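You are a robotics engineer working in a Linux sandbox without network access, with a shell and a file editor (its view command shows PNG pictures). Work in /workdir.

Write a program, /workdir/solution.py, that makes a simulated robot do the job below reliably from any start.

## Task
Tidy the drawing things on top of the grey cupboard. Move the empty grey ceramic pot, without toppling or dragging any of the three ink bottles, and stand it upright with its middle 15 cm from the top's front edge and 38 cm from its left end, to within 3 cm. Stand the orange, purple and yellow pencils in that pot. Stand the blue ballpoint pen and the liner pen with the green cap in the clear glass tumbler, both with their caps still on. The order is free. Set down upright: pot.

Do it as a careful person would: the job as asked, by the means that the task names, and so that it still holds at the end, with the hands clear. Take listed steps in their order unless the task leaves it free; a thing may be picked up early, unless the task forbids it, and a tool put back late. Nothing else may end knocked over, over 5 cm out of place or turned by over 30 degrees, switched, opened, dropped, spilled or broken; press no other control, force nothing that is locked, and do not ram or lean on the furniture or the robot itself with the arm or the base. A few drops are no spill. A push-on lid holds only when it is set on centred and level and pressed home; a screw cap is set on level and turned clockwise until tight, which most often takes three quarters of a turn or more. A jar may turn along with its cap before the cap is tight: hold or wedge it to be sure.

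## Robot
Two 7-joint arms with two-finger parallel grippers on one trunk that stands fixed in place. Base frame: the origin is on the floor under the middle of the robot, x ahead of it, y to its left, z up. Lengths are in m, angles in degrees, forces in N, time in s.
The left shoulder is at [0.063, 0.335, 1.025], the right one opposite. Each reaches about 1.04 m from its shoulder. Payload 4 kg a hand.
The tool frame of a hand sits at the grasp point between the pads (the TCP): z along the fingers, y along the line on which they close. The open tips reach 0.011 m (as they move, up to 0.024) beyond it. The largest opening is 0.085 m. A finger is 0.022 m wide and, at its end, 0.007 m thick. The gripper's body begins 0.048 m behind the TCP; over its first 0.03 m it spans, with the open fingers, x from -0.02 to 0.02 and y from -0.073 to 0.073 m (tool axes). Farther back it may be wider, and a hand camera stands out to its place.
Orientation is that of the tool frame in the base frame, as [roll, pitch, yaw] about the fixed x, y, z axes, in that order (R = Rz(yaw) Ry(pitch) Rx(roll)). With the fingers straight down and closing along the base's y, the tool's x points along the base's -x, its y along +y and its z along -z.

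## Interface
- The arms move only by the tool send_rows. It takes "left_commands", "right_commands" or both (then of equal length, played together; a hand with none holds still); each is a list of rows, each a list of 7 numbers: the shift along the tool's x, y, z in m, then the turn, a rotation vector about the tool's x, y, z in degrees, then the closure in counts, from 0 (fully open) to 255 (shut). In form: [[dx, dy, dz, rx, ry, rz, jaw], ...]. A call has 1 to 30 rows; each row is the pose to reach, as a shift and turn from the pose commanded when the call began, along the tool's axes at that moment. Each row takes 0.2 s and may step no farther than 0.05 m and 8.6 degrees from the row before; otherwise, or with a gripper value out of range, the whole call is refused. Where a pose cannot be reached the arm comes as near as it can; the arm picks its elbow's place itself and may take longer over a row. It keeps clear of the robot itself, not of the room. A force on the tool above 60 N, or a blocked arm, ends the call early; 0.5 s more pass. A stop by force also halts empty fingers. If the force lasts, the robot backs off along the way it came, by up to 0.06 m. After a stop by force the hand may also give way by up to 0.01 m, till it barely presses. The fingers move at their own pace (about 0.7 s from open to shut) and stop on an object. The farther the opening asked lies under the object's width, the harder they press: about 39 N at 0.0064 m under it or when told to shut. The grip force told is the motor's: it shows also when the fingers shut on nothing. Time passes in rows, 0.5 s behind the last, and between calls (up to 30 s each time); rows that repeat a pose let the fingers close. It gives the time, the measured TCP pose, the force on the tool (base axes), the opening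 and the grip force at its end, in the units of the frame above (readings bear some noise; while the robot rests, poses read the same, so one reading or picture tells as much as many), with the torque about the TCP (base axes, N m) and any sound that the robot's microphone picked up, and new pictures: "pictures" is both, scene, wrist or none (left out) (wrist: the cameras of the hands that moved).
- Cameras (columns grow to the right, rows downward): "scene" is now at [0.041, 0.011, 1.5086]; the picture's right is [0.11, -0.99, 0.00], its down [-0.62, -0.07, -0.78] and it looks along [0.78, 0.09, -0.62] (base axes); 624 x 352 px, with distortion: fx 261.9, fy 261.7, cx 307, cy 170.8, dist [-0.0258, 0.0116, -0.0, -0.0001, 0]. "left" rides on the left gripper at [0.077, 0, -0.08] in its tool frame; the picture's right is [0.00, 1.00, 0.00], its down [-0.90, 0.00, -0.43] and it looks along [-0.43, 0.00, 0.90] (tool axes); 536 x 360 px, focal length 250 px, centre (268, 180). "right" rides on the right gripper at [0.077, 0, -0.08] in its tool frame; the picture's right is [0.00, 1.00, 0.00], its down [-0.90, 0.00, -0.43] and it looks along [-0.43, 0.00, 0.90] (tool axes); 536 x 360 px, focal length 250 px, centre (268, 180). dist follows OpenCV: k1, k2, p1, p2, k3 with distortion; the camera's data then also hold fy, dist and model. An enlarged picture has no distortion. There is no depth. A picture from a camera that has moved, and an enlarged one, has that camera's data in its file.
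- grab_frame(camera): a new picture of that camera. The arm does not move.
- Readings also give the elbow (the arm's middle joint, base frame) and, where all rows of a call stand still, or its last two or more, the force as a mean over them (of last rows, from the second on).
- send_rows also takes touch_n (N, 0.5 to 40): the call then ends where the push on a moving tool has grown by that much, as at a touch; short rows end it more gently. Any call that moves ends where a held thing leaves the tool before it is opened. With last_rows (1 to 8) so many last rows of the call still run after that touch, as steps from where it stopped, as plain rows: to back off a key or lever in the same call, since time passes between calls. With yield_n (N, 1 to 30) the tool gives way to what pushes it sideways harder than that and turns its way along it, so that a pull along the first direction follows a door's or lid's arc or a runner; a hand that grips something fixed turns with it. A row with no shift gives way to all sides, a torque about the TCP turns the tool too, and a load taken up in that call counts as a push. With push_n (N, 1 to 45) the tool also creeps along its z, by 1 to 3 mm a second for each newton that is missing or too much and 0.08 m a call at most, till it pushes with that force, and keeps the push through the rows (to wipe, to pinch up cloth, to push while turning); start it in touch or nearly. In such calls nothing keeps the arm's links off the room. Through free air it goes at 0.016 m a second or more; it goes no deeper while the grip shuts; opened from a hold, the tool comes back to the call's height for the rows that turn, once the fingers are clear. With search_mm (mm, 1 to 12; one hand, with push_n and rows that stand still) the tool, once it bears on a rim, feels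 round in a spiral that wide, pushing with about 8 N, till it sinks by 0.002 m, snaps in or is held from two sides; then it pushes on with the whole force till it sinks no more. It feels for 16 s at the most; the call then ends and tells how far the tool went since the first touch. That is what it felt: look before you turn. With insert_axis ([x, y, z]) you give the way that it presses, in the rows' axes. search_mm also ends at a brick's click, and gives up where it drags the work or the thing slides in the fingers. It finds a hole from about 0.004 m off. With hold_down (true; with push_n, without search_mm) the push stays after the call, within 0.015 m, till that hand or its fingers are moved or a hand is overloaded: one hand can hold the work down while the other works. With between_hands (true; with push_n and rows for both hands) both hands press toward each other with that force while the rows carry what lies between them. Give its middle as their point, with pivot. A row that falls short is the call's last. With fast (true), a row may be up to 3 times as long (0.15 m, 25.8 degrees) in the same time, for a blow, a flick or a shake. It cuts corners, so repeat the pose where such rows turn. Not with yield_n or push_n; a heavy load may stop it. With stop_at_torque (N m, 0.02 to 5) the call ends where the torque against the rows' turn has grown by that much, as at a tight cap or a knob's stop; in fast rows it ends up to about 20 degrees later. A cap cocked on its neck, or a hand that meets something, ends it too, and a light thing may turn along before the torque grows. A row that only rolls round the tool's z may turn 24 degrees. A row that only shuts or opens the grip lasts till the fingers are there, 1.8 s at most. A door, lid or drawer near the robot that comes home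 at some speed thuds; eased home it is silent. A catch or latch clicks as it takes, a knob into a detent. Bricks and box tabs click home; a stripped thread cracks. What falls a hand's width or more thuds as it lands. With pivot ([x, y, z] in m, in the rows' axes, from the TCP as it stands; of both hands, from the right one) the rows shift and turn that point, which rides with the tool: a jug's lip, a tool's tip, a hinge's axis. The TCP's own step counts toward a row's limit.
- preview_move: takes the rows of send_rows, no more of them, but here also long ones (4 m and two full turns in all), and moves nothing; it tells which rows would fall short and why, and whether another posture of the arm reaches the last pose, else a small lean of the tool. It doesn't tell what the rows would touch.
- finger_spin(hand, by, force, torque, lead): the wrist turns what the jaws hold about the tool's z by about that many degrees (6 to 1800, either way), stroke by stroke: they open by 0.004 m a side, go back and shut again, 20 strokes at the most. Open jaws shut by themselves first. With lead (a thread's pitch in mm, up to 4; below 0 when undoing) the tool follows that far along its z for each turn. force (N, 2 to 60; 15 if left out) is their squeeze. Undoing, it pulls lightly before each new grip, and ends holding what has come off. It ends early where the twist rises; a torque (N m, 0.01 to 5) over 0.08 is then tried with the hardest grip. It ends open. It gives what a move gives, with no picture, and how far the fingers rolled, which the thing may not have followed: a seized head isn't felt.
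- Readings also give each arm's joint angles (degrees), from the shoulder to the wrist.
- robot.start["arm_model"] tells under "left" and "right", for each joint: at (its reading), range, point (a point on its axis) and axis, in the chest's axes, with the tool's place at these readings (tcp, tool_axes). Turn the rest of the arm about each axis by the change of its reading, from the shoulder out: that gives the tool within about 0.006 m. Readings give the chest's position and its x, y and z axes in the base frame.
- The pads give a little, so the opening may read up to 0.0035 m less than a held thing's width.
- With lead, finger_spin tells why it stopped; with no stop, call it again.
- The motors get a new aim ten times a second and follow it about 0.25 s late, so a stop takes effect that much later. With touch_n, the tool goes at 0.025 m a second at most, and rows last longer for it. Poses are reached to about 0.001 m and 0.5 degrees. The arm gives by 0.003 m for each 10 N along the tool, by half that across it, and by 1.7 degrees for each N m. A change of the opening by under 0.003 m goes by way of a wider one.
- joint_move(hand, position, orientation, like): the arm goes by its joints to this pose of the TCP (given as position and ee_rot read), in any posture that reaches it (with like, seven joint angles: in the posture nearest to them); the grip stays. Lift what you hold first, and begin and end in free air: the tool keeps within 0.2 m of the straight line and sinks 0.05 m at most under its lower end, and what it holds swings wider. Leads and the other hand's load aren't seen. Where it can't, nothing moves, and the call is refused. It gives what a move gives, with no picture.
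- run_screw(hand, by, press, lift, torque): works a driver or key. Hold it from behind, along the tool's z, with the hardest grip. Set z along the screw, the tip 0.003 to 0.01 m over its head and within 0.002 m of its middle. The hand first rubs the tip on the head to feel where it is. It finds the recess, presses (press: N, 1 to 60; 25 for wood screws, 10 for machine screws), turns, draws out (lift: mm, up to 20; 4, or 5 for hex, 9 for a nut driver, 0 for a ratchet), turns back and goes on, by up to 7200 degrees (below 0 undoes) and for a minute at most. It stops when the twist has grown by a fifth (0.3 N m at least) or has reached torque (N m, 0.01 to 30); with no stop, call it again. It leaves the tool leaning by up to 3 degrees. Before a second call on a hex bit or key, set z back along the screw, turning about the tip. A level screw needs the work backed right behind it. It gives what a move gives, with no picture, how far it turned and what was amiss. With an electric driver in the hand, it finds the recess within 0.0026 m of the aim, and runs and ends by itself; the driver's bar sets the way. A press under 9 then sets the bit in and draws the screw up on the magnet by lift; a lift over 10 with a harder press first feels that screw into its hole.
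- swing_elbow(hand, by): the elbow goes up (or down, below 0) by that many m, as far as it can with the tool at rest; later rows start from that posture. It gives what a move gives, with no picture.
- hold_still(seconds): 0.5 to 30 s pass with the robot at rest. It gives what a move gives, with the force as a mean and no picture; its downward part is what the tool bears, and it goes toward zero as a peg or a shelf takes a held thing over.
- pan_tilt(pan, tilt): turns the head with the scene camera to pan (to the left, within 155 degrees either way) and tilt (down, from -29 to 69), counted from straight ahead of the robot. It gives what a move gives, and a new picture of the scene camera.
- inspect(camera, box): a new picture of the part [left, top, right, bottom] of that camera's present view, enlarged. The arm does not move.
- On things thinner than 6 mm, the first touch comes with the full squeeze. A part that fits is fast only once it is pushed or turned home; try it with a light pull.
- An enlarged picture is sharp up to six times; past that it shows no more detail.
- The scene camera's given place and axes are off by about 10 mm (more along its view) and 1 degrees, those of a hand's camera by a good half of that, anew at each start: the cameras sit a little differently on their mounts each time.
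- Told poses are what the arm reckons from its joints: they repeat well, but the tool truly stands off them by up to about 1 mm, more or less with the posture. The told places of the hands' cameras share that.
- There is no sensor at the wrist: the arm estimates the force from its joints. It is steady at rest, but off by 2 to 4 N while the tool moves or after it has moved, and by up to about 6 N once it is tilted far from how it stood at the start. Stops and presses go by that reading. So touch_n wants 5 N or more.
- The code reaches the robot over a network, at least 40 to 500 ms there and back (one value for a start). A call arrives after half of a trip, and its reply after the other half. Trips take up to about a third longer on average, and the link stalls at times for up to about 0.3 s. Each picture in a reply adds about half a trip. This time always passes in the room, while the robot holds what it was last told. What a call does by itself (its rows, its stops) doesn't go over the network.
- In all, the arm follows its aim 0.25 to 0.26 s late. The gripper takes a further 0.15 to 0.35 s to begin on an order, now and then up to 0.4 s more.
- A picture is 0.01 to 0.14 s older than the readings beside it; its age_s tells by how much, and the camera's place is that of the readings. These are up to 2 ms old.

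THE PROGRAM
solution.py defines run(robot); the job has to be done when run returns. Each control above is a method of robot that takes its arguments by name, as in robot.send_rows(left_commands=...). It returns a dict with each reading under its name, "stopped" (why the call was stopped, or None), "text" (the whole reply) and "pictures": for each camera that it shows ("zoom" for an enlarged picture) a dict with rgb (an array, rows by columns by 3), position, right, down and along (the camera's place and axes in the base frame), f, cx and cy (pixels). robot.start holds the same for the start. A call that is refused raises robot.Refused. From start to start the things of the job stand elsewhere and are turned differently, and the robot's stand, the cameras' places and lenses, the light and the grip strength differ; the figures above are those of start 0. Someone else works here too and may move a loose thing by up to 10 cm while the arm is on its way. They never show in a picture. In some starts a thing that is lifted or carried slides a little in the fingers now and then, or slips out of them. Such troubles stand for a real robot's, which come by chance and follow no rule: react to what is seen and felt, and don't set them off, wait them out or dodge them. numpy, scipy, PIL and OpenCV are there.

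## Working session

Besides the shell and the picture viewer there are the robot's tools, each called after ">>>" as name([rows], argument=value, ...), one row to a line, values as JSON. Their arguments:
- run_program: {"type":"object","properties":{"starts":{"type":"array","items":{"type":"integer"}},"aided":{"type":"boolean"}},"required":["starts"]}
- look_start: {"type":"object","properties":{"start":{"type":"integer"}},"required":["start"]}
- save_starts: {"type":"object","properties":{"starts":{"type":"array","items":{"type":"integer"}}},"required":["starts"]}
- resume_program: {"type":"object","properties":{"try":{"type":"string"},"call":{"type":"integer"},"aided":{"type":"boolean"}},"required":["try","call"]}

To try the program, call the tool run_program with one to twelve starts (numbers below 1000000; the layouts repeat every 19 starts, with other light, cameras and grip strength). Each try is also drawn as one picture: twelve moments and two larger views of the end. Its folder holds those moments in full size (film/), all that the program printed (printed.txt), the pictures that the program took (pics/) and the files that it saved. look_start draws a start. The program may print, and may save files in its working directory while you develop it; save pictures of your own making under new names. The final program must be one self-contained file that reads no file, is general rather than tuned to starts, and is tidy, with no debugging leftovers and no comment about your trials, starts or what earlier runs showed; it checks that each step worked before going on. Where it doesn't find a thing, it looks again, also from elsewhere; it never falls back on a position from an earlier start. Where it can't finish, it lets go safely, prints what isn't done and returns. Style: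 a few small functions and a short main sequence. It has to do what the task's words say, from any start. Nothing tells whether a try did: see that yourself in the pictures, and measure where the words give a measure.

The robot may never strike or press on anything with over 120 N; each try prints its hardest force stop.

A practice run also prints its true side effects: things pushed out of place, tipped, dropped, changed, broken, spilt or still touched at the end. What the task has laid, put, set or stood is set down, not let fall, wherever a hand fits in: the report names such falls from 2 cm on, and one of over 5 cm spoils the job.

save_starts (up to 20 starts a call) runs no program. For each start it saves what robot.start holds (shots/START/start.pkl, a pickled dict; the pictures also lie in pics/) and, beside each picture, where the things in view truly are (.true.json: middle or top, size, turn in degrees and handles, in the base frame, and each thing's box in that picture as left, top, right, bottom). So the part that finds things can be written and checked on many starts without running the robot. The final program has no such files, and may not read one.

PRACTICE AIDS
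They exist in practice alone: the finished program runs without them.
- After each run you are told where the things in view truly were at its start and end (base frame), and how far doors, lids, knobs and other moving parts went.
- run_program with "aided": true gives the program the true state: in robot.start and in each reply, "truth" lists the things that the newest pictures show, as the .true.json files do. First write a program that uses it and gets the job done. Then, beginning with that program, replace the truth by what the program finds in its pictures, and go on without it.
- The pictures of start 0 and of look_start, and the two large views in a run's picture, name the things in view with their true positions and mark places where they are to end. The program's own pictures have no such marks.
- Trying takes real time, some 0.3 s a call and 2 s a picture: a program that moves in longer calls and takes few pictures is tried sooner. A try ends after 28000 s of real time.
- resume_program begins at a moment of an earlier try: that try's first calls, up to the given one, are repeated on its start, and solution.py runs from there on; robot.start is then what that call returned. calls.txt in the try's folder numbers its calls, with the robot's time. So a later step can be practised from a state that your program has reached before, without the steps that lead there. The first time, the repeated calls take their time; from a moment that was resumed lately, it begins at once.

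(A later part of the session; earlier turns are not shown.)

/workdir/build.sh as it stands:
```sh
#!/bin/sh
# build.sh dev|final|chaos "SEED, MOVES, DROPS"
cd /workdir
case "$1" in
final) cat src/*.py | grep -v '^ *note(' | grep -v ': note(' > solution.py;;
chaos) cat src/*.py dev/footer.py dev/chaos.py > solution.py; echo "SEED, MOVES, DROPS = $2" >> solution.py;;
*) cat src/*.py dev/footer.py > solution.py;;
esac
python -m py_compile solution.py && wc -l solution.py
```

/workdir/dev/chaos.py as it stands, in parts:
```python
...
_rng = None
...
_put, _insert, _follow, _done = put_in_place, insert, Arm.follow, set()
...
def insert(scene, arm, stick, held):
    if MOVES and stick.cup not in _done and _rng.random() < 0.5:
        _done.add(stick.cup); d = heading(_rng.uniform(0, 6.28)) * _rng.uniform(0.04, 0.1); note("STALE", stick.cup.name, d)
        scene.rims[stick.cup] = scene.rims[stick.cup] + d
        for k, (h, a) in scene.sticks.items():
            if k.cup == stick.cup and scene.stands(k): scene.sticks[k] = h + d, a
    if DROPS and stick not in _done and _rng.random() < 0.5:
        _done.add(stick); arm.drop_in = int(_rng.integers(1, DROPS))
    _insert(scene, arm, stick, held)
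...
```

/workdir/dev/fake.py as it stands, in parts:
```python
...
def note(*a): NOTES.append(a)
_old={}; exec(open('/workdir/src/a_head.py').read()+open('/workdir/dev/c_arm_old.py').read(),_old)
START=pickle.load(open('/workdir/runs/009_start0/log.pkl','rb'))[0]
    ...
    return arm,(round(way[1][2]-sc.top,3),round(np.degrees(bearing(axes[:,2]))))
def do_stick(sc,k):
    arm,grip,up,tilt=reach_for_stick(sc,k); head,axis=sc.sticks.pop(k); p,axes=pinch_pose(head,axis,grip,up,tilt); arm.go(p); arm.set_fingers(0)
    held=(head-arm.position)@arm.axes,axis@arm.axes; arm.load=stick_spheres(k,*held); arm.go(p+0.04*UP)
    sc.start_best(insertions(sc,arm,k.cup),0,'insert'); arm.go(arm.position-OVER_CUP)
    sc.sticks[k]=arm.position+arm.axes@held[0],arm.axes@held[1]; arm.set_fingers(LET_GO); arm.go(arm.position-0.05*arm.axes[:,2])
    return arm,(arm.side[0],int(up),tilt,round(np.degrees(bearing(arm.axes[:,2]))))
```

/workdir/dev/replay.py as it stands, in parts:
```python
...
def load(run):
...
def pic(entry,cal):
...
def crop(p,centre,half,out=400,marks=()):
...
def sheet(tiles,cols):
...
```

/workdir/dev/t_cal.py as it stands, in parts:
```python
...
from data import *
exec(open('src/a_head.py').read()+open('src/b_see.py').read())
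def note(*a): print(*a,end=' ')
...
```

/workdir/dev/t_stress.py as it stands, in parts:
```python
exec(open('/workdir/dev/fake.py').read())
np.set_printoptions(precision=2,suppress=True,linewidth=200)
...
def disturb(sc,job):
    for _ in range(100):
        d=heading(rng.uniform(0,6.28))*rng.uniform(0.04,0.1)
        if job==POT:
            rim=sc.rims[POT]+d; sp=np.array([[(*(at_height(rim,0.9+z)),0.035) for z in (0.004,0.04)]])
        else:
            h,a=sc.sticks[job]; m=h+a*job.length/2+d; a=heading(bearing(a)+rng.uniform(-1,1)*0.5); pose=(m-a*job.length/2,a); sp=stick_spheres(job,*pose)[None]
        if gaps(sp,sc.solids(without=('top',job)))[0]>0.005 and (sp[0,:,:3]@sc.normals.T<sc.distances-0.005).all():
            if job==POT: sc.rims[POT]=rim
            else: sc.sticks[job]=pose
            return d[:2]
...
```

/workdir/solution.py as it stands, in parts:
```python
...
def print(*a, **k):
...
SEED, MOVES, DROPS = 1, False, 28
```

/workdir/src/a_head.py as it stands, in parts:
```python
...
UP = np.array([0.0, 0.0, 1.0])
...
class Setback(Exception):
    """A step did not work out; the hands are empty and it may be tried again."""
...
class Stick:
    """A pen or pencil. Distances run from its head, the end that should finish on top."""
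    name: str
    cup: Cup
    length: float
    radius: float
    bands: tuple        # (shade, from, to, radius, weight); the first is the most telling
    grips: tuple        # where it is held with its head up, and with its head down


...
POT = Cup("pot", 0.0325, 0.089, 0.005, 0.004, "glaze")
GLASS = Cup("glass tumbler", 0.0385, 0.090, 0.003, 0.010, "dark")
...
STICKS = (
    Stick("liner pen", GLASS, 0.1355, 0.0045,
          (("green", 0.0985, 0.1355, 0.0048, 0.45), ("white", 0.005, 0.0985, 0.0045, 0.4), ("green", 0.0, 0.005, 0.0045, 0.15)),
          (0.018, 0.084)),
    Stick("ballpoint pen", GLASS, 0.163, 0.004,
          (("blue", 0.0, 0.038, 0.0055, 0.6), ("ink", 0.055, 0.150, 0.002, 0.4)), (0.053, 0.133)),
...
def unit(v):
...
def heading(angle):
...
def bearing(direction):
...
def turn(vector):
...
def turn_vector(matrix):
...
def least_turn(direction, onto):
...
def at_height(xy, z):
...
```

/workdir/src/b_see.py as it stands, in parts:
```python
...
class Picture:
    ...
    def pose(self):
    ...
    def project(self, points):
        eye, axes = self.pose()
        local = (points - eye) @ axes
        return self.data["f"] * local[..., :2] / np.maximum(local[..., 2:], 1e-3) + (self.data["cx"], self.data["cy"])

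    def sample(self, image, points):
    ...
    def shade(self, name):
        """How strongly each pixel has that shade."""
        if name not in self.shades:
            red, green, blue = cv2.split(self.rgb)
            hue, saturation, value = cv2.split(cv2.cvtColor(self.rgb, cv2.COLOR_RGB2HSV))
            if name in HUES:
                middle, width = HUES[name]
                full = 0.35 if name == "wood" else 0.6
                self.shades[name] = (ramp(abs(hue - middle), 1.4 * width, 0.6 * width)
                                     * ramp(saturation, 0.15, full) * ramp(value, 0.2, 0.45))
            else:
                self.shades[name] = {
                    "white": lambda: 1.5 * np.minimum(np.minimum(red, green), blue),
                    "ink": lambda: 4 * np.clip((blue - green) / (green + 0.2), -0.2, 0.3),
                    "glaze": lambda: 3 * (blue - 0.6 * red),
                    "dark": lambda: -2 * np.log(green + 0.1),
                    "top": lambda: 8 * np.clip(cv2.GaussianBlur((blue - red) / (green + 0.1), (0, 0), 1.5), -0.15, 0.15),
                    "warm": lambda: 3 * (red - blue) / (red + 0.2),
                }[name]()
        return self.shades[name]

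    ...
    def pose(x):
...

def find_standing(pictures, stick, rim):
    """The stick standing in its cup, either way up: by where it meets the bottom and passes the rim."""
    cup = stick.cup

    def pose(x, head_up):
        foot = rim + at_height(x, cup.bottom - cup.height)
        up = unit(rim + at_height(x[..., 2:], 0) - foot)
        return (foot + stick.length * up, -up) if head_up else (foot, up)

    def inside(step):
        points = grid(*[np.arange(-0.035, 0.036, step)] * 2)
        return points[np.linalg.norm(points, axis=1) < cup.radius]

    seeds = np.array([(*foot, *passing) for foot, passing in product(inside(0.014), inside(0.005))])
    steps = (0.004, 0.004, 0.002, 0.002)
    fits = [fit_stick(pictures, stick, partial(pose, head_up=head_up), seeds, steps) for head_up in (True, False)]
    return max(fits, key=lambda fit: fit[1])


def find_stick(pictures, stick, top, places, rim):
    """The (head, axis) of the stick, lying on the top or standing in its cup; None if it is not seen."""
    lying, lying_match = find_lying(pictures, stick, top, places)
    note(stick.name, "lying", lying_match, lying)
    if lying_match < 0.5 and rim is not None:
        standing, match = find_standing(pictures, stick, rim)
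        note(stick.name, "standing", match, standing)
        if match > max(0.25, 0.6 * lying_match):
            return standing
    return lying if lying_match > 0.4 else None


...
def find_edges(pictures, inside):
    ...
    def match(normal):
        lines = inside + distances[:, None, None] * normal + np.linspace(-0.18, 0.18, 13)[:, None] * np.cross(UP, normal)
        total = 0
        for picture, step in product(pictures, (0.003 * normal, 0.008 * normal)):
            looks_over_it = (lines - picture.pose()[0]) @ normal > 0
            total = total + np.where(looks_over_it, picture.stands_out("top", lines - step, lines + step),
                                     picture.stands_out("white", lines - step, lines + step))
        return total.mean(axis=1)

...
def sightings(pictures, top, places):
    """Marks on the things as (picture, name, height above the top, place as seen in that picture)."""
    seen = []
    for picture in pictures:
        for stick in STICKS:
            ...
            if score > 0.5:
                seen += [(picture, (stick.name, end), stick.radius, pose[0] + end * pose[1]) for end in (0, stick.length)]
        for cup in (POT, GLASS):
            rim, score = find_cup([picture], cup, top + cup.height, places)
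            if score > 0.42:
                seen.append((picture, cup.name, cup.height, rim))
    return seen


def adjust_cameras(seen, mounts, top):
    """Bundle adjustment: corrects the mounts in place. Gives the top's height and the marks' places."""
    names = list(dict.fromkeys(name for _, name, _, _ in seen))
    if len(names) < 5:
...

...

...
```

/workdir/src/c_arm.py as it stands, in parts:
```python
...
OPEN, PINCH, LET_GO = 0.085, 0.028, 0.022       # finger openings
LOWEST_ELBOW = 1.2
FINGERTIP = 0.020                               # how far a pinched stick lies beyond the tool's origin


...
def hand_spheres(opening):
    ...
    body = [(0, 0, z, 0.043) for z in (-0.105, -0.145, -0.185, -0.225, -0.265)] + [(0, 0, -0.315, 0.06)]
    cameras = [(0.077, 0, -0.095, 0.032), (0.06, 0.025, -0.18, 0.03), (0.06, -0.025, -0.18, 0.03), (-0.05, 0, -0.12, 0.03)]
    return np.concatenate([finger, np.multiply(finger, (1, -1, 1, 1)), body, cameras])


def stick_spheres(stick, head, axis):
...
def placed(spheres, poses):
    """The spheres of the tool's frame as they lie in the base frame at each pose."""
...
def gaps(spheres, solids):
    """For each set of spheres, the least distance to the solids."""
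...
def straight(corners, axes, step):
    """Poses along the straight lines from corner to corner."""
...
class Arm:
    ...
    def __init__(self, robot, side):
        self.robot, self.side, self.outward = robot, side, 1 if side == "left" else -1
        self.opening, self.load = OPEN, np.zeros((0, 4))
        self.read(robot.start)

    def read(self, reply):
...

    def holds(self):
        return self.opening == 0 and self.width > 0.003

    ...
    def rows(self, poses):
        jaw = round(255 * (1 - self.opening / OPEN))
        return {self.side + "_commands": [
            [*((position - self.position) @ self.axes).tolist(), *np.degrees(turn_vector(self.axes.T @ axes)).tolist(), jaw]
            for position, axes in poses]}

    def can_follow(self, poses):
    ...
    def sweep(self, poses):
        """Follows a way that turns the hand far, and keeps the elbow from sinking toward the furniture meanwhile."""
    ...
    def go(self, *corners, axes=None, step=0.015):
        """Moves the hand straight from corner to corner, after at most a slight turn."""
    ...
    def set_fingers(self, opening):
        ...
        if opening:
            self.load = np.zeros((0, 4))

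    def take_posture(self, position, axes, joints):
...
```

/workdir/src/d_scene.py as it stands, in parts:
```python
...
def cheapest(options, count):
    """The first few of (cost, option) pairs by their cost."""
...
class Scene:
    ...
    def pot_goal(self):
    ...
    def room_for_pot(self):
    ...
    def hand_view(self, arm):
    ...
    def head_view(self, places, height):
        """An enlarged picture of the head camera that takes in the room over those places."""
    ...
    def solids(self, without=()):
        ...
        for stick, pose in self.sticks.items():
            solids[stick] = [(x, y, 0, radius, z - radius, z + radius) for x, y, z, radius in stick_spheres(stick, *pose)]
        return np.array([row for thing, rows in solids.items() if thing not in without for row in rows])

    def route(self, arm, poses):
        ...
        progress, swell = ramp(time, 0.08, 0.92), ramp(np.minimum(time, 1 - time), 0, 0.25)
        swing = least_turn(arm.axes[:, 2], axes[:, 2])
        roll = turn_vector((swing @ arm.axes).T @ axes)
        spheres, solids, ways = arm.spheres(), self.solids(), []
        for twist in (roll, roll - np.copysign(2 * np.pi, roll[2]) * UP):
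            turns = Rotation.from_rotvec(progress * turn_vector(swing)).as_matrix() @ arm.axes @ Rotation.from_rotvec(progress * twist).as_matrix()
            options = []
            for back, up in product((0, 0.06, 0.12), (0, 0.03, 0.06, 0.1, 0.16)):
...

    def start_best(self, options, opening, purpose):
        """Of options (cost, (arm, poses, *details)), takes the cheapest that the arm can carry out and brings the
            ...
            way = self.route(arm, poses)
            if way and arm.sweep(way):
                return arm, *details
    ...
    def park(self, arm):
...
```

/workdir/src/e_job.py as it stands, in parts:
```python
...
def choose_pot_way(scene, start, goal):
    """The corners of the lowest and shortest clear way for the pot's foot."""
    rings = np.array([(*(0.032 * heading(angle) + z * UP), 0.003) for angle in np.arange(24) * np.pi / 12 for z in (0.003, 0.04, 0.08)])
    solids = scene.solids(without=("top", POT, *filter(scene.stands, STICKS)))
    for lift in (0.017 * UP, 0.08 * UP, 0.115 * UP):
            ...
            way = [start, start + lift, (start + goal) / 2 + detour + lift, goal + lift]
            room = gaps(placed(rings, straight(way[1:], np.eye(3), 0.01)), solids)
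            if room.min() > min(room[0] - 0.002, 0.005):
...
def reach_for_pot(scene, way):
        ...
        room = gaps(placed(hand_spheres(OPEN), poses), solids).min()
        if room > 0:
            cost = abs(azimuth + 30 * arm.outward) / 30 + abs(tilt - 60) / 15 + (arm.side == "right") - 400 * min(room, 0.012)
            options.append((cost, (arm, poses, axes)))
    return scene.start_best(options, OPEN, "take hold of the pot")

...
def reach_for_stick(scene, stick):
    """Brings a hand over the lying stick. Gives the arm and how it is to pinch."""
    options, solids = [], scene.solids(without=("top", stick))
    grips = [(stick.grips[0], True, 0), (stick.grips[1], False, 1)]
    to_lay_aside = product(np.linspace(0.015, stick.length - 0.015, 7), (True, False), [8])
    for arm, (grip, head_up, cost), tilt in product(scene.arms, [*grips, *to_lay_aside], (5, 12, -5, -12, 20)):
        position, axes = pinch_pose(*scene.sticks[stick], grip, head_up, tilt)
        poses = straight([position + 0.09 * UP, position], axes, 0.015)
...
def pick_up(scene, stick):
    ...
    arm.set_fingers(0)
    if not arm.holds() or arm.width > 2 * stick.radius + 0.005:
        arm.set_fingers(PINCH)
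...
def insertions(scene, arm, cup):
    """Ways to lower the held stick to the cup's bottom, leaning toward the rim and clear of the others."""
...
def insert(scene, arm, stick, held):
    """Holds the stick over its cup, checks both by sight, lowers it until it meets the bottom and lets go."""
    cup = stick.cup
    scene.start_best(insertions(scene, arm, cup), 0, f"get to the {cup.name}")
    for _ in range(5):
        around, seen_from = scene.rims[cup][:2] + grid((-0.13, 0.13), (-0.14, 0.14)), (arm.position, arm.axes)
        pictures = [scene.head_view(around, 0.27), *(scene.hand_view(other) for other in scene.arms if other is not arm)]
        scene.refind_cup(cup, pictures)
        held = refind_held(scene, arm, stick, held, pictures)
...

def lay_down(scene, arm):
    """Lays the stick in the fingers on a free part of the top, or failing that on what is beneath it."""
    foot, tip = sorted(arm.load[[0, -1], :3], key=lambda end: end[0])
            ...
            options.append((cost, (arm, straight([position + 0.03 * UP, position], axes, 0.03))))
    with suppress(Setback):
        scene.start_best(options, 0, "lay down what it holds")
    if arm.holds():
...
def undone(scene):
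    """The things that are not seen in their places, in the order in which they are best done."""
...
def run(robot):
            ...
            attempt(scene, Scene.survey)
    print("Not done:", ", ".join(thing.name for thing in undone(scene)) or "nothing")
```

```bash
cd /workdir && cp -r src dev/src_v2 && python - <<'EOF'
def sub(path, old, new):
    s=open(path).read(); assert s.count(old)==1,(path,old,s.count(old)); open(path,'w').write(s.replace(old,new))
a='src/a_head.py'; b='src/b_see.py'; c='src/c_arm.py'; d='src/d_scene.py'; e='src/e_job.py'

sub(a,'''    grips: tuple        # where it is held with its head up, and with its head down
''','''    barrel: tuple       # from and to where it may be pinched, clear of its cap and point
''')
sub(a,'''          (("green", 0.0985, 0.1355, 0.0048, 0.45), ("white", 0.005, 0.0985, 0.0045, 0.4), ("green", 0.0, 0.005, 0.0045, 0.15)),
          (0.018, 0.084)),''','''          (("green", 0.0985, 0.1355, 0.0048, 0.45), ("white", 0.005, 0.0985, 0.0045, 0.4),
           ("green", 0.0, 0.005, 0.0045, 0.15)), (0.018, 0.084)),''')

sub(b,'''        return self.data["f"] * local[..., :2] / np.maximum(local[..., 2:], 1e-3) + (self.data["cx"], self.data["cy"])
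''','''        return self.data["f"] * local[..., :2] / np.maximum(local[..., 2:], 1e-3) + (self.data["cx"], self.data["cy"])
''')
sub(b,'''                    "top": lambda: 8 * np.clip(cv2.GaussianBlur((blue - red) / (green + 0.1), (0, 0), 1.5), -0.15, 0.15),
''','''                    "top": lambda: 8 * cv2.GaussianBlur((blue - red) / (green + 0.1), (0, 0), 1.5).clip(-0.15, 0.15),
''')
sub(b,'''        lines = inside + distances[:, None, None] * normal + np.linspace(-0.18, 0.18, 13)[:, None] * np.cross(UP, normal)
        total = 0
''','''        line = inside + np.linspace(-0.18, 0.18, 13)[:, None] * np.cross(UP, normal)
        lines, total = line + distances[:, None, None] * normal, 0
''')
sub(b,'''                seen += [(picture, (stick.name, end), stick.radius, pose[0] + end * pose[1]) for end in (0, stick.length)]
''','''                seen += [(picture, (stick, end), stick.radius, pose[0] + end * pose[1]) for end in (0, stick.length)]
''')
sub(b,'seen.append((picture, cup.name, cup.height, rim))','seen.append((picture, cup, cup.height, rim))')
sub(b,'''    """Marks on the things as (picture, name, height above the top, place as seen in that picture)."""''','''    """Marks on the things as (picture, mark, height above the top, place as seen in that picture)."""''')
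s=open(b).read(); i=s.index('    names = list(dict.fromkeys')
s=s[:i]+'''    marks = list(dict.fromkeys(mark for _, mark, _, _ in seen))
    if len(marks) < 5:
        raise Setback("too few of the drawing things are to be seen")
    places = [np.median([place[:2] for _, other, _, place in seen if other == mark], axis=0) for mark in marks]
    pixels = [picture.project(place) for picture, _, _, place in seen]
    spread = np.concatenate([np.repeat((0.01, 0.017) if camera == "scene" else (0.006, 0.01), 3) for camera in mounts])

    def misfit(x):
        mounts.update(zip(list(mounts), x[1:19].reshape(3, 6)))
        errors = [x[1:19] / spread]
        for (picture, mark, height, _), pixel in zip(seen, pixels):
            point = at_height(x[19:].reshape(-1, 2)[marks.index(mark)], x[0] + height)
            metres_per_pixel = np.linalg.norm(point - picture.pose()[0]) / picture.data["f"]
            errors.append((picture.project(point) - pixel) / (0.4 + 0.0005 / metres_per_pixel))
        return np.concatenate(errors)

    x = np.concatenate([[top], *mounts.values(), *places])
    for loss in ("soft_l1", "cauchy"):
        x = least_squares(misfit, x, loss=loss, f_scale=2.0, x_scale=0.01, max_nfev=40).x
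    misfit(x)
    return x[0], x[19:].reshape(-1, 2)
'''
open(b,'w').write(s)

sub(c,'''    cameras = [(0.077, 0, -0.095, 0.032), (0.06, 0.025, -0.18, 0.03), (0.06, -0.025, -0.18, 0.03), (-0.05, 0, -0.12, 0.03)]
    return np.concatenate([finger, np.multiply(finger, (1, -1, 1, 1)), body, cameras])
''','''    body += [(0.077, 0, -0.095, 0.032), (0.06, 0.025, -0.18, 0.03), (0.06, -0.025, -0.18, 0.03), (-0.05, 0, -0.12, 0.03)]
    return np.concatenate([finger, np.multiply(finger, (1, -1, 1, 1)), body])
'''.replace('    body += [(0.077, 0, -0.095, 0.032), (0.06, 0.025, -0.18, 0.03), (0.06, -0.025, -0.18, 0.03), (-0.05, 0, -0.12, 0.03)]','    body += [(0.077, 0, -0.095, 0.032), (-0.05, 0, -0.12, 0.03), *((0.06, y, -0.18, 0.03) for y in (-0.025, 0.025))]'))
sub(c,'''        return {self.side + "_commands": [
            [*((position - self.position) @ self.axes).tolist(), *np.degrees(turn_vector(self.axes.T @ axes)).tolist(), jaw]
            for position, axes in poses]}
''','''        moves = [np.r_[(position - self.position) @ self.axes, np.degrees(turn_vector(self.axes.T @ axes))]
                 for position, axes in poses]
        return {self.side + "_commands": [[*move.tolist(), jaw] for move in moves]}
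''')
sub(c,'''        self.opening, self.load = OPEN, np.zeros((0, 4))
''','''        self.opening, self.load = OPEN, NO_LOAD
''')
sub(c,'''            self.load = np.zeros((0, 4))
''','''            self.load = NO_LOAD
''')
sub(c,'''LOWEST_ELBOW = 1.2
''','''LOWEST_ELBOW = 1.2
NO_LOAD = np.zeros((0, 4))                      # a hand's load is given as spheres, like the hand itself
''')

sub(d,'''            solids[stick] = [(x, y, 0, radius, z - radius, z + radius) for x, y, z, radius in stick_spheres(stick, *pose)]
''','''            solids[stick] = [(x, y, 0, r, z - r, z + r) for x, y, z, r in stick_spheres(stick, *pose)]
''')
sub(d,'''            turns = Rotation.from_rotvec(progress * turn_vector(swing)).as_matrix() @ arm.axes @ Rotation.from_rotvec(progress * twist).as_matrix()
''','''            turns = [turn(share * turn_vector(swing)) @ arm.axes @ turn(share * twist) for share in progress]
''')
sub(d,'''        swing = least_turn(arm.axes[:, 2], axes[:, 2])
        roll = turn_vector((swing @ arm.axes).T @ axes)
''','''        swing = turn_vector(least_turn(arm.axes[:, 2], axes[:, 2]))
        roll = turn_vector((turn(swing) @ arm.axes).T @ axes)
''')
sub(d,'turn(share * turn_vector(swing))','turn(share * swing)')

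sub(e,'''    rings = np.array([(*(0.032 * heading(angle) + z * UP), 0.003) for angle in np.arange(24) * np.pi / 12 for z in (0.003, 0.04, 0.08)])
''','''    ring = POT.radius * heading(np.arange(24) * np.pi / 12)
    wall = np.array([(x, y, z, 0.003) for x, y, _ in ring for z in (0.003, 0.04, 0.08)])
''')
sub(e,'placed(rings,','placed(wall,')
sub(e,'''            cost = abs(azimuth + 30 * arm.outward) / 30 + abs(tilt - 60) / 15 + (arm.side == "right") - 400 * min(room, 0.012)
            options.append((cost, (arm, poses, axes)))
''','''            cost = abs(azimuth + 30 * arm.outward) / 30 + abs(tilt - 60) / 15 + (arm.side == "right")
            options.append((cost - 400 * min(room, 0.012), (arm, poses, axes)))
''')
sub(e,'''    """Brings a hand over the lying stick. Gives the arm and how it is to pinch."""
    options, solids = [], scene.solids(without=("top", stick))
    grips = [(stick.grips[0], True, 0), (stick.grips[1], False, 1)]
    to_lay_aside = product(np.linspace(0.015, stick.length - 0.015, 7), (True, False), [8])
    for arm, (grip, head_up, cost), tilt in product(scene.arms, [*grips, *to_lay_aside], (5, 12, -5, -12, 20)):
''','''    """Brings a hand over the lying stick. Gives the arm and how it is to pinch. A grip near an end is best;
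    any other serves to lay the stick down where there is more room."""
    options, solids = [], scene.solids(without=("top", stick))
    grips = [(stick.barrel[0], True, 0), (stick.barrel[1], False, 2.5)]
    grips += product(np.linspace(*stick.barrel, 5), (True, False), [8])
    for arm, (grip, head_up, cost), tilt in product(scene.arms, grips, (5, 12, -5, -12, 20)):
''')
sub(e,'''        if room > 0:
            cost = abs(azimuth - in_view)''','''        if room > 0.004:
            cost = abs(azimuth - in_view)''')
sub(e,'''        pictures = [scene.head_view(around, 0.27), *(scene.hand_view(other) for other in scene.arms if other is not arm)]
''','''        pictures = [scene.head_view(around, 0.27), scene.hand_view(other_arm)]
''')
sub(e,'''    cup = stick.cup
    scene.start_best(insertions''','''    cup, other_arm = stick.cup, next(other for other in scene.arms if other is not arm)
    scene.start_best(insertions''')
s=open(e).read(); i=s.index('def lay_down('); j=s.index('    with suppress(Setback):\n        scene.start_best(options, 0, "lay down')
s=s[:i]+'''def lay_down(scene, arm, stick):
    """Lays the held stick on a free and handy part of the top, or failing that on what is beneath it."""
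    head, tail = arm.load[[0, -1], :3]
    handy = scene.pot_goal() + (0, 0.14 if stick.cup == GLASS else -0.14, 0)
    places = at_height(scene.places(0.03, 0.09), scene.top + stick.radius)
    options, spheres, solids = [], arm.spheres(), np.r_[scene.solids(without=("top",)), scene.room_for_pot()]
    for upright in (aim(azimuth, 0) for azimuth in range(-180, 180, 45)):
        level = at_height(upright @ (tail - head), 0)
        axes = least_turn(upright @ (tail - head), level) @ upright
        positions = places - axes @ (head + tail) / 2
        room = gaps(placed(spheres, [(position, axes) for position in positions]), solids)
        costs = np.linalg.norm(places - handy, axis=1) + abs(bearing(level) + 0.4) / 10 - 10 * np.minimum(room, 0.02)
        options += cheapest([(cost, (arm, straight([position + 0.03 * UP, position], axes, 0.03)))
                             for cost, position in zip(costs[room > 0.003], positions[room > 0.003])], 3)
'''+s[j:]
s=s.replace('lay_down(scene, arm)\n        arm.load = np.zeros((0, 4))','lay_down(scene, arm, stick)\n        arm.load = NO_LOAD')
s=s.replace('''    print("Not done:", ", ".join(thing.name for thing in undone(scene)) or "nothing")
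''','''    left_over = ", ".join(thing.name for thing in undone(scene))
    print(f"Not done: {left_over}." if left_over else "All done.")
''')
open(e,'w').write(s)
EOF
./build.sh final; awk 'length>120{print FILENAME": "FNR": "length}' solution.py; python -m pyflakes solution.py 2>&1 | head
python - <<'EOF'
s=open('/workdir/dev/fake.py').read()
s=s.replace("""    sc.start_best(insertions(sc,arm,k.cup),0,'insert'); arm.go""","""    try: sc.start_best(insertions(sc,arm,k.cup),0,'insert')
    except Setback:
        if depth>=2: raise
        arm.feel_down=lambda d,step,arm=arm: arm.go(at_height(arm.position,arm.position[2]-0.03))
        fd=arm.set_fingers; got={}
        def sf(o,arm=arm): got['p']=(at_height(arm.position+arm.axes@held[0],0.904),unit(at_height(arm.axes@held[1],0))); got['z']=arm.position[2]; fd(o)
        arm.set_fingers=sf; lay_down(sc,arm,k); del arm.set_fingers; sc.sticks[k]=got['p']
        print('   laid',k.name,arm.side,up,round(grip,3),(got['p'][0]+got['p'][1]*k.length/2-sc.pot_goal())[:2],round(np.degrees(bearing(got['p'][1]))),round(got['z'],3))
        for a in sc.arms: sc.park(a)
        return do_stick(sc,k,depth+1)
    arm.go""").replace("def do_stick(sc,k):","def do_stick(sc,k,depth=0):")
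open('/workdir/dev/fake.py','w').write(s)
s=open('/workdir/dev/t_stress.py').read().replace("rng.uniform(-1,1)*0.5","rng.uniform(-1,1)*float(sys.argv[4])")
open('/workdir/dev/t_stress.py','w').write(s)
EOF
(timeout 560 python dev/t_stress.py '[-10,8,45,105,-65,80,110]' 19 2 0.5 > dev/o1.txt 2>&1 &  timeout 560 python dev/t_stress.py '[-10,8,45,105,-65,80,110]' 14 3 3.14 > dev/o2.txt 2>&1; wait); cat dev/o1.txt; echo; cat dev/o2.txt
```

```text
928 solution.py
python3.13: No module named pyflakes
   laid liner pen left False 0.084 [-0.01  0.14] -45 0.924
   laid liner pen left False 0.084 [-0.01  0.13] -45 0.924
   laid liner pen left False 0.084 [-0.01  0.14] -45 0.924
   laid liner pen left False 0.084 [-0.01  0.14] -45 0.924
9 orange pencil [ 0.02 -0.08] no hand can take hold of the orange pencil (array([-0.01, -0.19,  0.  ]), -3) prev 0
   laid purple pencil right True 0.11 [ 0.   -0.14] -45 0.923
[-10, 8, 45, 105, -65, 80, 110] fails 1 / 114 elbow z [1.09 1.2  1.24 1.29] y 0.74 prev [ 3.   5.7 59. ] t [1.48 2.5  9.04] reset [46.63 70.17]

1 liner pen [ 0.   -0.07] no hand can take hold of the liner pen (array([0.1 , 0.02, 0.  ]), 152) prev 96
1 purple pencil [0.08 0.03] no hand can take hold of the purple pencil (array([ 0.08, -0.09,  0.  ]), -47) prev 32
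   laid liner pen left True 0.084 [-0.01  0.16] 0 0.924
5 liner pen [ 0.05 -0.06] no hand can take hold of the liner pen (array([0.05, 0.02, 0.  ]), 52) prev 93
6 orange pencil [0.03 0.04] no hand can take hold of the orange pencil (array([ 0.11, -0.15,  0.  ]), 106) prev 96
8 purple pencil [0.02 0.08] no hand can take hold of the purple pencil (array([ 0.05, -0.02,  0.  ]), -71) prev 94
10 liner pen [ 0.07 -0.04] no hand can take hold of the liner pen (array([0.1 , 0.15, 0.  ]), -79) prev 96
10 orange pencil [0.02 0.04] no hand can take hold of the orange pencil (array([ 0.06, -0.15,  0.  ]), 79) prev 93
11 orange pencil [0.03 0.07] no hand can take hold of the orange pencil (array([0.08, 0.04, 0.  ]), -86) prev 96
   laid purple pencil right False 0.056 [ 0.   -0.13] -45 0.924
12 orange pencil [-0.03 -0.04] no hand can take hold of the orange pencil (array([-0.06, -0.15,  0.  ]), 0) prev 0
   laid yellow pencil right True 0.03 [-0.01 -0.14] -45 0.923
[-10, 8, 45, 105, -65, 80, 110] fails 9 / 84 elbow z [1.   1.15 1.23 1.28] y 0.72 prev [ 3.  28.4 97. ] t [ 1.7   3.87 14.58] reset [ 70.06 148.71]
```

```bash
cd /workdir && python - <<'EOF'
s=open('dev/chaos.py').read()
s=s.replace("    if DROPS and stick not in _done","""    if DROPS < 0 and stick not in _done and _rng.random() < 0.5:
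        _done.add(stick)
        if _rng.random() < 0.7: scene.start_best(insertions(scene, arm, stick.cup), 0, "x")
        raise Setback("forced")
    if DROPS > 0 and stick not in _done""")
open('dev/chaos.py','w').write(s)
EOF
./build.sh chaos "5, True, -1"
```

```text
1034 solution.py
```

>>> run_program(starts=[23,27,33,41])

```text
start 23: the program ran to its end; ended at 977 s after 520 calls; force stops 0; side effects: none; picture: runs/016_start23/film.png
truly, at the start (base frame, m): pen pot middle [0.83, 0.02, 0.945], turned 180.0 degrees; art cupboard top top [0.755, 0.0, 0.9], turned -90.0 degrees; coloured pencil middle [0.727, -0.11, 0.903], turned -90.0 degrees; coloured pencil middle [0.727, -0.17, 0.903], turned -90.0 degrees; coloured pencil middle [0.721, -0.23, 0.903], turned -90.0 degrees; liner pen middle [0.714, 0.13, 0.904], turned -90.0 degrees; brush glass middle [0.946, 0.016, 0.946], turned 179.0 degrees; ballpoint pen middle [0.65, 0.283, 0.904], turned -90.0 degrees; red ink bottle middle [0.83, 0.09, 0.93], turned 180.0 degrees; blue ink bottle middle [0.83, -0.05, 0.93], turned 180.0 degrees; brown ink bottle middle [0.83, -0.11, 0.93], turned 180.0 degrees
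truly, at the end (base frame, m): pen pot middle [0.676, -0.002, 0.945], turned 178.0 degrees; art cupboard top top [0.755, 0.0, 0.9], turned -90.0 degrees; coloured pencil middle [0.691, 0.017, 0.979], turned 142.0 degrees; coloured pencil middle [0.653, -0.012, 0.98], turned 139.0 degrees; coloured pencil middle [0.696, -0.011, 0.974], turned 155.0 degrees; liner pen middle [0.919, 0.003, 0.983], turned 24.0 degrees; brush glass middle [0.946, 0.016, 0.946], turned 179.0 degrees; ballpoint pen middle [0.948, 0.003, 0.969], turned 149.0 degrees; red ink bottle middle [0.83, 0.09, 0.93], turned 180.0 degrees; blue ink bottle middle [0.83, -0.05, 0.93], turned 180.0 degrees; brown ink bottle middle [0.83, -0.11, 0.93], turned 180.0 degrees; ink bottle cap middle [0.65, -0.6, 0.937], turned -90.0 degrees; black ink bottle middle [0.65, -0.6, 0.91], turned -90.0 degrees; spray bottle trigger middle [0.83, -0.214, 1.125], turned to -0.0 degrees (shut 0.0, open 20.0); spray bottle middle [0.83, -0.25, 1.035], turned -90.0 degrees
truly, parts that move: spray bottle trigger turns from 0 (shut) to 20 (open) degrees: -0 at the start, -0 to -0 on the way, -0 at the end
Laying the liner pen aside to make room for the pot.
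Setback: forced
Laying the orange pencil aside to make room for the pot.
All done.

start 27: the program ran to its end; ended at 990 s after 456 calls; force stops 0; side effects: none; picture: runs/016_start27/film.png
truly, at the start (base frame, m): pen pot middle [0.78, 0.07, 0.945], turned 180.0 degrees; art cupboard top top [0.705, 0.05, 0.9], turned -90.0 degrees; coloured pencil middle [0.677, -0.06, 0.903], turned -90.0 degrees; coloured pencil middle [0.677, -0.12, 0.903], turned -90.0 degrees; coloured pencil middle [0.671, -0.18, 0.903], turned -90.0 degrees; liner pen middle [0.664, 0.18, 0.904], turned -90.0 degrees; brush glass middle [0.898, 0.27, 0.946], turned -84.0 degrees; ballpoint pen middle [0.6, 0.333, 0.904], turned -90.0 degrees; red ink bottle middle [0.78, 0.14, 0.93], turned 180.0 degrees; blue ink bottle middle [0.78, 0.0, 0.93], turned 180.0 degrees; brown ink bottle middle [0.78, -0.06, 0.93], turned 180.0 degrees; spray bottle trigger middle [0.78, -0.164, 1.125], turned to -0.0 degrees (shut 0.0, open 20.0)
truly, at the end (base frame, m): pen pot middle [0.622, 0.049, 0.945], turned 176.0 degrees; art cupboard top top [0.705, 0.05, 0.9], turned -90.0 degrees; coloured pencil middle [0.636, 0.068, 0.98], turned 169.0 degrees; coloured pencil middle [0.641, 0.036, 0.979], turned 129.0 degrees; coloured pencil middle [0.601, 0.038, 0.975], turned 160.0 degrees; liner pen middle [0.875, 0.252, 0.982], turned 55.0 degrees; brush glass middle [0.898, 0.27, 0.946], turned -84.0 degrees; ballpoint pen middle [0.906, 0.259, 0.969], turned 158.0 degrees; red ink bottle middle [0.78, 0.14, 0.93], turned 180.0 degrees; blue ink bottle middle [0.78, 0.0, 0.93], turned 180.0 degrees; brown ink bottle middle [0.78, -0.06, 0.93], turned 180.0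 degrees; ink bottle cap middle [0.6, -0.55, 0.937], turned -90.0 degrees; black ink bottle middle [0.6, -0.55, 0.91], turned -90.0 degrees; spray bottle trigger middle [0.78, -0.164, 1.125], turned to -0.0 degrees (shut 0.0, open 20.0); spray bottle middle [0.78, -0.2, 1.035], turned -90.0 degrees; mount board middle [0.56, -0.73, 0.881], turned -88.0 degrees
truly, parts that move: spray bottle trigger turns from 0 (shut) to 20 (open) degrees: -0 at the start, -0 to -0 on the way, -0 at the end
Setback: the pot has been moved
Setback: forced
Setback: the pot has been moved
Setback: forced
All done.

start 33: the program ran to its end; ended at 770 s after 431 calls; force stops 0; side effects: none; picture: runs/016_start33/film.png
truly, at the start (base frame, m): pen pot middle [0.83, 0.02, 0.945], turned 180.0 degrees; art cupboard top top [0.755, 0.0, 0.9], turned -90.0 degrees; coloured pencil middle [0.727, -0.11, 0.903], turned -90.0 degrees; coloured pencil middle [0.727, -0.17, 0.903], turned -90.0 degrees; coloured pencil middle [0.721, -0.23, 0.903], turned -90.0 degrees; liner pen middle [0.714, 0.13, 0.904], turned -90.0 degrees; brush glass middle [0.762, 0.244, 0.946], turned 140.0 degrees; ballpoint pen middle [0.65, 0.283, 0.904], turned -90.0 degrees; red ink bottle middle [0.83, 0.09, 0.93], turned 180.0 degrees; blue ink bottle middle [0.83, -0.05, 0.93], turned 180.0 degrees; brown ink bottle middle [0.83, -0.11, 0.93], turned 180.0 degrees
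truly, at the end (base frame, m): pen pot middle [0.677, -0.003, 0.945], turned 178.0 degrees; art cupboard top top [0.755, 0.0, 0.9], turned -90.0 degrees; coloured pencil middle [0.652, -0.002, 0.98], turned -70.0 degrees; coloured pencil middle [0.692, 0.015, 0.979], turned 149.0 degrees; coloured pencil middle [0.666, 0.017, 0.975], turned 145.0 degrees; liner pen middle [0.786, 0.227, 0.982], turned 57.0 degrees; brush glass middle [0.762, 0.244, 0.946], turned 140.0 degrees; ballpoint pen middle [0.756, 0.256, 0.969], turned 122.0 degrees; red ink bottle middle [0.83, 0.09, 0.93], turned 180.0 degrees; blue ink bottle middle [0.83, -0.05, 0.93], turned 180.0 degrees; brown ink bottle middle [0.83, -0.11, 0.93], turned 180.0 degrees; pen cap middle [0.737, 0.296, 1.025], turned 122.0 degrees; ink bottle cap middle [0.65, -0.6, 0.937], turned -90.0 degrees; black ink bottle middle [0.65, -0.6, 0.91], turned -90.0 degrees; spray bottle trigger middle [0.83, -0.214, 1.125], turned to -0.0 degrees (shut 0.0, open 20.0); spray bottle middle [0.83, -0.25, 1.035], turned -90.0 degrees
truly, parts that move: spray bottle trigger turns from 0 (shut) to 20 (open) degrees: -0 at the start, -0 to -0 on the way, -0 at the end
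Setback: the pot has been moved
Setback: forced
Setback: forced
Setback: forced
Setback: the right hand was stopped on its way
All done.

start 41: the program ran to its end; ended at 1748 s after 876 calls; force stops 0; side effects: none; picture: runs/016_start41/film.png
truly, at the start (base frame, m): pen pot middle [0.78, 0.02, 0.945], turned -180.0 degrees; art cupboard top top [0.705, 0.0, 0.9], turned -90.0 degrees; coloured pencil middle [0.677, -0.11, 0.903], turned -90.0 degrees; coloured pencil middle [0.677, -0.17, 0.903], turned -90.0 degrees; coloured pencil middle [0.672, -0.23, 0.903], turned -90.0 degrees; liner pen middle [0.664, 0.13, 0.904], turned -90.0 degrees; brush glass middle [0.891, 0.073, 0.946], turned -54.0 degrees; ballpoint pen middle [0.6, 0.283, 0.904], turned -90.0 degrees; red ink bottle middle [0.78, 0.09, 0.93], turned 180.0 degrees; blue ink bottle middle [0.78, -0.05, 0.93], turned 180.0 degrees; brown ink bottle middle [0.78, -0.11, 0.93], turned 180.0 degrees; pen cap middle [0.601, 0.355, 0.905], turned -90.0 degrees; spray bottle trigger middle [0.78, -0.213, 1.125], turned to -0.0 degrees (shut 0.0, open 20.0)
truly, at the end (base frame, m): pen pot middle [0.625, -0.004, 0.945], turned 179.0 degrees; art cupboard top top [0.705, 0.0, 0.9], turned -90.0 degrees; coloured pencil middle [0.602, 0.006, 0.98], turned -108.0 degrees; coloured pencil middle [0.64, 0.015, 0.979], turned 139.0 degrees; coloured pencil middle [0.64, -0.02, 0.974], turned -131.0 degrees; liner pen middle [0.898, 0.044, 0.982], turned 17.0 degrees; brush glass middle [0.891, 0.073, 0.946], turned -54.0 degrees; ballpoint pen middle [0.863, 0.088, 0.994], turned -99.0 degrees; red ink bottle middle [0.78, 0.09, 0.93], turned 180.0 degrees; blue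 ink bottle middle [0.78, -0.05, 0.93], turned 180.0 degrees; brown ink bottle middle [0.78, -0.11, 0.93], turned 180.0 degrees; ink bottle cap middle [0.6, -0.6, 0.937], turned -90.0 degrees; spray bottle trigger middle [0.78, -0.213, 1.125], turned to -0.0 degrees (shut 0.0, open 20.0); black ink bottle middle [0.6, -0.6, 0.91], turned -90.0 degrees; spray bottle middle [0.78, -0.25, 1.035], turned -90.0 degrees
truly, parts that move: spray bottle trigger turns from 0 (shut) to 20 (open) degrees: -0 at the start, -0 to -0 on the way, -0 at the end
Setback: the pot has been moved
Setback: the right hand was stopped on its way
Setback: forced
Setback: forced
Setback: the ballpoint pen or its holder is not to be seen
Setback: the right hand was stopped on its way
Setback: the ballpoint pen or its holder is not to be seen
Setback: the right hand was stopped on its way
Setback: the ballpoint pen or its holder is not to be seen
Setback: the right hand was stopped on its way
Setback: the ballpoint pen or its holder is not to be seen
Setback: the ballpoint pen or its holder is not to be seen
All done.
```

```bash
cd /workdir; for s in 41 33; do echo == $s; grep -B3 'PRINT Setback: the right hand' runs/016_start$s/notes.txt | grep -E 'right [0-9]' | cut -c1-300 | awk 'NR%3==0 || NR<4'; done; echo; grep -E 'ballpoint pen (lying|standing)' runs/016_start41/notes.txt | tail -34 | awk '{printf "%s %s %s | ",$1,$4,$5}'; echo; echo == 27; grep -B2 'PRINT Setback: the pot has' runs/016_start27/notes.txt | cut -c1-200 | tail -3;  grep -E 'dict_values' runs/016_start27/notes.txt | cut -c1-130 | head -4
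```

```text
== 41
[268] pinch right 0.03 True -5
[270]    pick_up/go/follow right 7 t 504.5 [0.684, -0.1174, 1.0148] [0.7, 0.4, 0.4] 0.028 [17.1, 65.1, 23.8, 1.3, -28.2, 116.0, 122.7] [0.4279, -0.2228, 1.199] ['right hand out of reach, approached as far as the arm can: row 2 (row 2: joint 4, 6 at its end (1 is at the shoulder); short by 0.008 m an
[458] pinch right 0.03 True -5
[650]    pick_up/go/follow right 7 t 1272.3 [0.6842, -0.1176, 1.0125] [0.8, -1.1, 0.6] 0.028 [17.2, 65.2, 26.4, 1.6, -30.5, 115.9, 123.1] [0.4282, -0.2222, 1.1989] ['right hand out of reach, approached as far as the arm can: row 2 (row 2: joint 4, 6 at its end (1 is at the shoulder); short by 0.006 
== 33
[362]    pick_up/feel_down/follow right 20 t 655.7 [0.6308, -0.1017, 0.9246] [-1.0, 0.0, 0.9] 0.028 [26.2, 43.6, 7.6, 64.5, -4.0, 67.4, 161.8] [0.3229, -0.2071, 1.329] ["stopped in row 15 (right hand): the force on the tool changed by as much as was asked; the commanded pose now lies on the row's li
[363]    pick_up/set_fingers/follow right 1 t 657.1 [0.6321, -0.101, 0.9304] [-4.6, -2.6, 15.9] 0.003 [26.2, 43.2, 7.6, 64.1, -4.0, 67.9, 161.9] [0.321, -0.208, 1.331] 
[364]    in_hand/go/follow right 6 t 658.4 [0.6281, -0.102, 0.9354] [-1.1, -0.7, 1.0] 0.0 [26.1, 42.6, 7.2, 64.3, -3.6, 68.5, 161.5] [0.319, -0.2089, 1.3341] ['stopped in row 4 (right hand): the held thing left the tool; the commanded pose is now the measured one']

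[553] lying 0.214 | [553] standing 0.171 | [584] lying 0.156 | [584] standing 0.078 | [612] lying 0.252 | [612] standing 0.174 | [615] lying 0.15 | [615] standing 0.011 | [643] lying 0.254 | [643] standing 0.169 | [657] lying 0.153 | [657] standing 0.078 | [685] lying 0.206 | [685] standing 0.172 | [688] lying 0.162 | [688] standing 0.014 | [716] lying 0.195 | [716] standing 0.166 | [729] lying 0.164 | [729] standing 0.011 | [757] lying 0.201 | [757] standing 0.373 | [786] lying 0.166 | [786] standing 0.014 | [814] lying 0.24 | [814] standing 0.177 | [817] lying 0.16 | [817] standing 0.039 | [845] lying 0.242 | [845] standing 0.174 | [848] lying 0.153 | [848] standing 0.151 | [876] lying 0.233 | [876] standing 0.401 | 
== 27
[266]    start_best/sweep/follow left 7 t 595.8 [0.6573, 0.0637, 1.0406] [-0.4, 1.3, -1.8] 0.085 [33.8, 23.0, 18.6, 111.9, -133.2, 20.9, 135.4] [0.2008, 0.2421, 1.4108] 
[267] refind pot [0.672 0.097 0.992] 0.315
[267] PRINT Setback: the pot has been moved
[31] dict_values([(array([0.778, 0.069, 0.992]), 0.45814192295074463), (array([0.897, 0.271, 0.993]), 0.6013914942741394)]) dict_v
[123] dict_values([(array([0.717, 0.029, 0.992]), 0.6158336400985718), (array([0.897, 0.271, 0.993]), 0.5925220251083374)]) dict_v
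[151] dict_values([(array([0.717, 0.029, 0.992]), 0.663244366645813), (array([0.897, 0.27 , 0.993]), 0.7054702639579773)]) dict_va
[176] dict_values([(array([0.717, 0.029, 0.992]), 0.6074373126029968), (array([0.897, 0.271, 0.993]), 0.6036568880081177)]) dict_v
```

```bash
cd /workdir && grep -E 'dict_values|refind pot|PRINT' runs/016_start27/notes.txt | sed -n '6,16p' | cut -c1-100; echo; grep -E '^\[(35[0-9]|36[0-3])\]' runs/016_start33/notes.txt | grep -E 'pinch|close|go/' | cut -c1-150; python - <<'EOF'
exec(open('/workdir/dev/replay.py').read())
st,log,cal=load('016_start27'); p=pic(log[266],cal)
ring=lambda c:np.array(c)+0.0325*heading(np.arange(24)*np.pi/12)
im=p.data['rgb'].copy()
for c,col in (((0.672,0.097,0.992),(255,0,0)),((0.717,0.029,0.992),(0,255,0))):
    for u,v in p.project(ring(c)): cv2.circle(im,(int(u),int(v)),1,col,-1)
st,log,cal=load('016_start33'); q=pic(log[359],cal)
Image.fromarray(np.hstack([im,q.data['rgb']])).save('/workdir/dev/m.png')
EOF
```

```text
[123] dict_values([(array([0.717, 0.029, 0.992]), 0.6158336400985718), (array([0.897, 0.271, 0.993])
[151] dict_values([(array([0.717, 0.029, 0.992]), 0.663244366645813), (array([0.897, 0.27 , 0.993]),
[168] PRINT Setback: forced
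[176] dict_values([(array([0.717, 0.029, 0.992]), 0.6074373126029968), (array([0.897, 0.271, 0.993])
[204] dict_values([(array([0.717, 0.029, 0.992]), 0.7163089513778687), (array([0.897, 0.27 , 0.993])
[235] dict_values([(array([0.717, 0.029, 0.992]), 0.602271318435669), (array([0.897, 0.271, 0.993]),
[263] dict_values([(array([0.717, 0.029, 0.992]), 0.7087572813034058), (array([0.896, 0.27 , 0.993])
[267] refind pot [0.672 0.097 0.992] 0.315
[267] PRINT Setback: the pot has been moved
[273] dict_values([(array([0.673, 0.097, 0.992]), 0.5435963869094849), (array([0.897, 0.271, 0.993])
[308] dict_values([(array([0.673, 0.097, 0.992]), 0.5552822947502136), (array([0.897, 0.271, 0.993])

[357] pinch right 0.03 True 5
[358] close 0.812 [ 0. -0.  0.] [1.    0.004 0.   ]
[359]    pick_up/go/follow right 7 t 650.4 [0.6298, -0.102, 0.9556] [-1.7, -1.6, 0.7] 0.028 [27.1, 42.3, 9.0, 61.2, -4.1, 72.3, 160.3] [0.3148, -0.206
[360] close 0.818 [ 0.001 -0.002  0.   ] [1.    0.024 0.   ]
[361]    pick_up/go/follow right 4 t 652.0 [0.6312, -0.102, 0.9322] [-1.0, -0.5, 0.6] 0.028 [26.3, 43.2, 7.9, 63.8, -4.1, 68.5, 162.0] [0.321, -0.207,
```

View /workdir/dev/m.png

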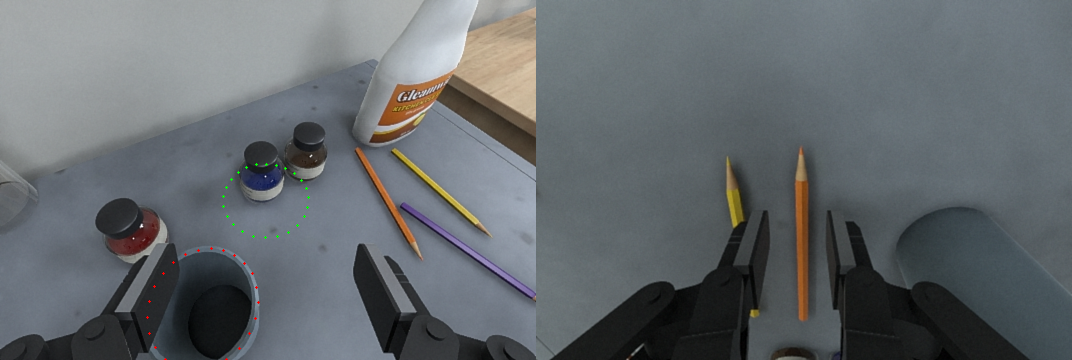

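```bash
cd /workdir && python - <<'EOF'
def sub(path, old, new):
    s=open(path).read(); assert s.count(old)==1,(path,old,s.count(old)); open(path,'w').write(s.replace(old,new))
c='src/c_arm.py'; d='src/d_scene.py'; e='src/e_job.py'
sub(e,'if not arm.holds() or arm.width > 2 * stick.radius + 0.005:','if not stick.radius + 0.001 < arm.width < 2 * stick.radius + 0.005:')
sub(c,'''    def holds(self):''','''    def is_stretched(self):
        return self.joints[3] < 12

    def holds(self):''')
sub(d,'if way and arm.sweep(way):','if way and arm.sweep(way) and not arm.is_stretched():')
EOF
cat > dev/t_stand.py <<'EOF'
exec(open('/workdir/dev/replay.py').read())
import re
src=open('/workdir/src/b_see.py').read(); body=src[src.index('def find_standing'):src.index('def find_stick')]
st,log,cal=load('016_start41'); k=STICKS[1]; rim=np.array([0.89,0.072,0.994])
V={}
for a,b in ((0.014,0.005),(0.007,0.007),(0.007,0.005)):
    g=dict(globals()); exec(body.replace('inside(0.014), inside(0.005)',f'inside({a}), inside({b})'),g); V[a,b]=g['find_standing']
for n in (584,615,657,688,729,786,817,848):
    P=[pic(e,cal) for e in log[n-3:n]]; out=[]
    for key,f in V.items():
        t=time.time(); (h,ax),s=f(P,k,rim); out.append(f'{s:.2f} {h[:2]} {time.time()-t:.1f}s')
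    print(n,*out,sep=' | ')
P=[pic(e,cal) for e in log[845:848]]
sheet([crop(p,rim-0.01*UP,0.1,350) for p in P],3)
EOF
python dev/t_stand.py
```

```text
584 | 0.13 [ 0.928 -0.015] 0.9s | 0.08 [0.996 0.109] 1.8s | 0.02 [0.954 0.046] 1.3s
615 | 0.01 [0.941 0.062] 0.7s | 0.09 [0.995 0.109] 1.1s | 0.09 [0.995 0.109] 1.3s
657 | 0.01 [0.908 0.039] 0.4s | 0.02 [0.972 0.064] 0.7s | 0.08 [0.999 0.105] 0.9s
688 | 0.01 [0.915 0.018] 0.5s | 0.01 [0.942 0.055] 0.5s | 0.01 [0.936 0.05 ] 0.6s
729 | 0.14 [ 0.928 -0.015] 0.5s | 0.01 [0.857 0.022] 0.5s | 0.01 [0.946 0.068] 0.6s
786 | 0.09 [0.993 0.116] 0.6s | 0.09 [0.993 0.114] 0.6s | 0.01 [0.813 0.091] 0.7s
817 | 0.08 [0.997 0.106] 0.5s | 0.12 [ 0.926 -0.012] 0.5s | 0.02 [0.959 0.079] 0.8s
848 | 0.15 [ 0.929 -0.015] 0.6s | 0.15 [ 0.929 -0.015] 0.6s | 0.15 [ 0.929 -0.015] 0.8s
```

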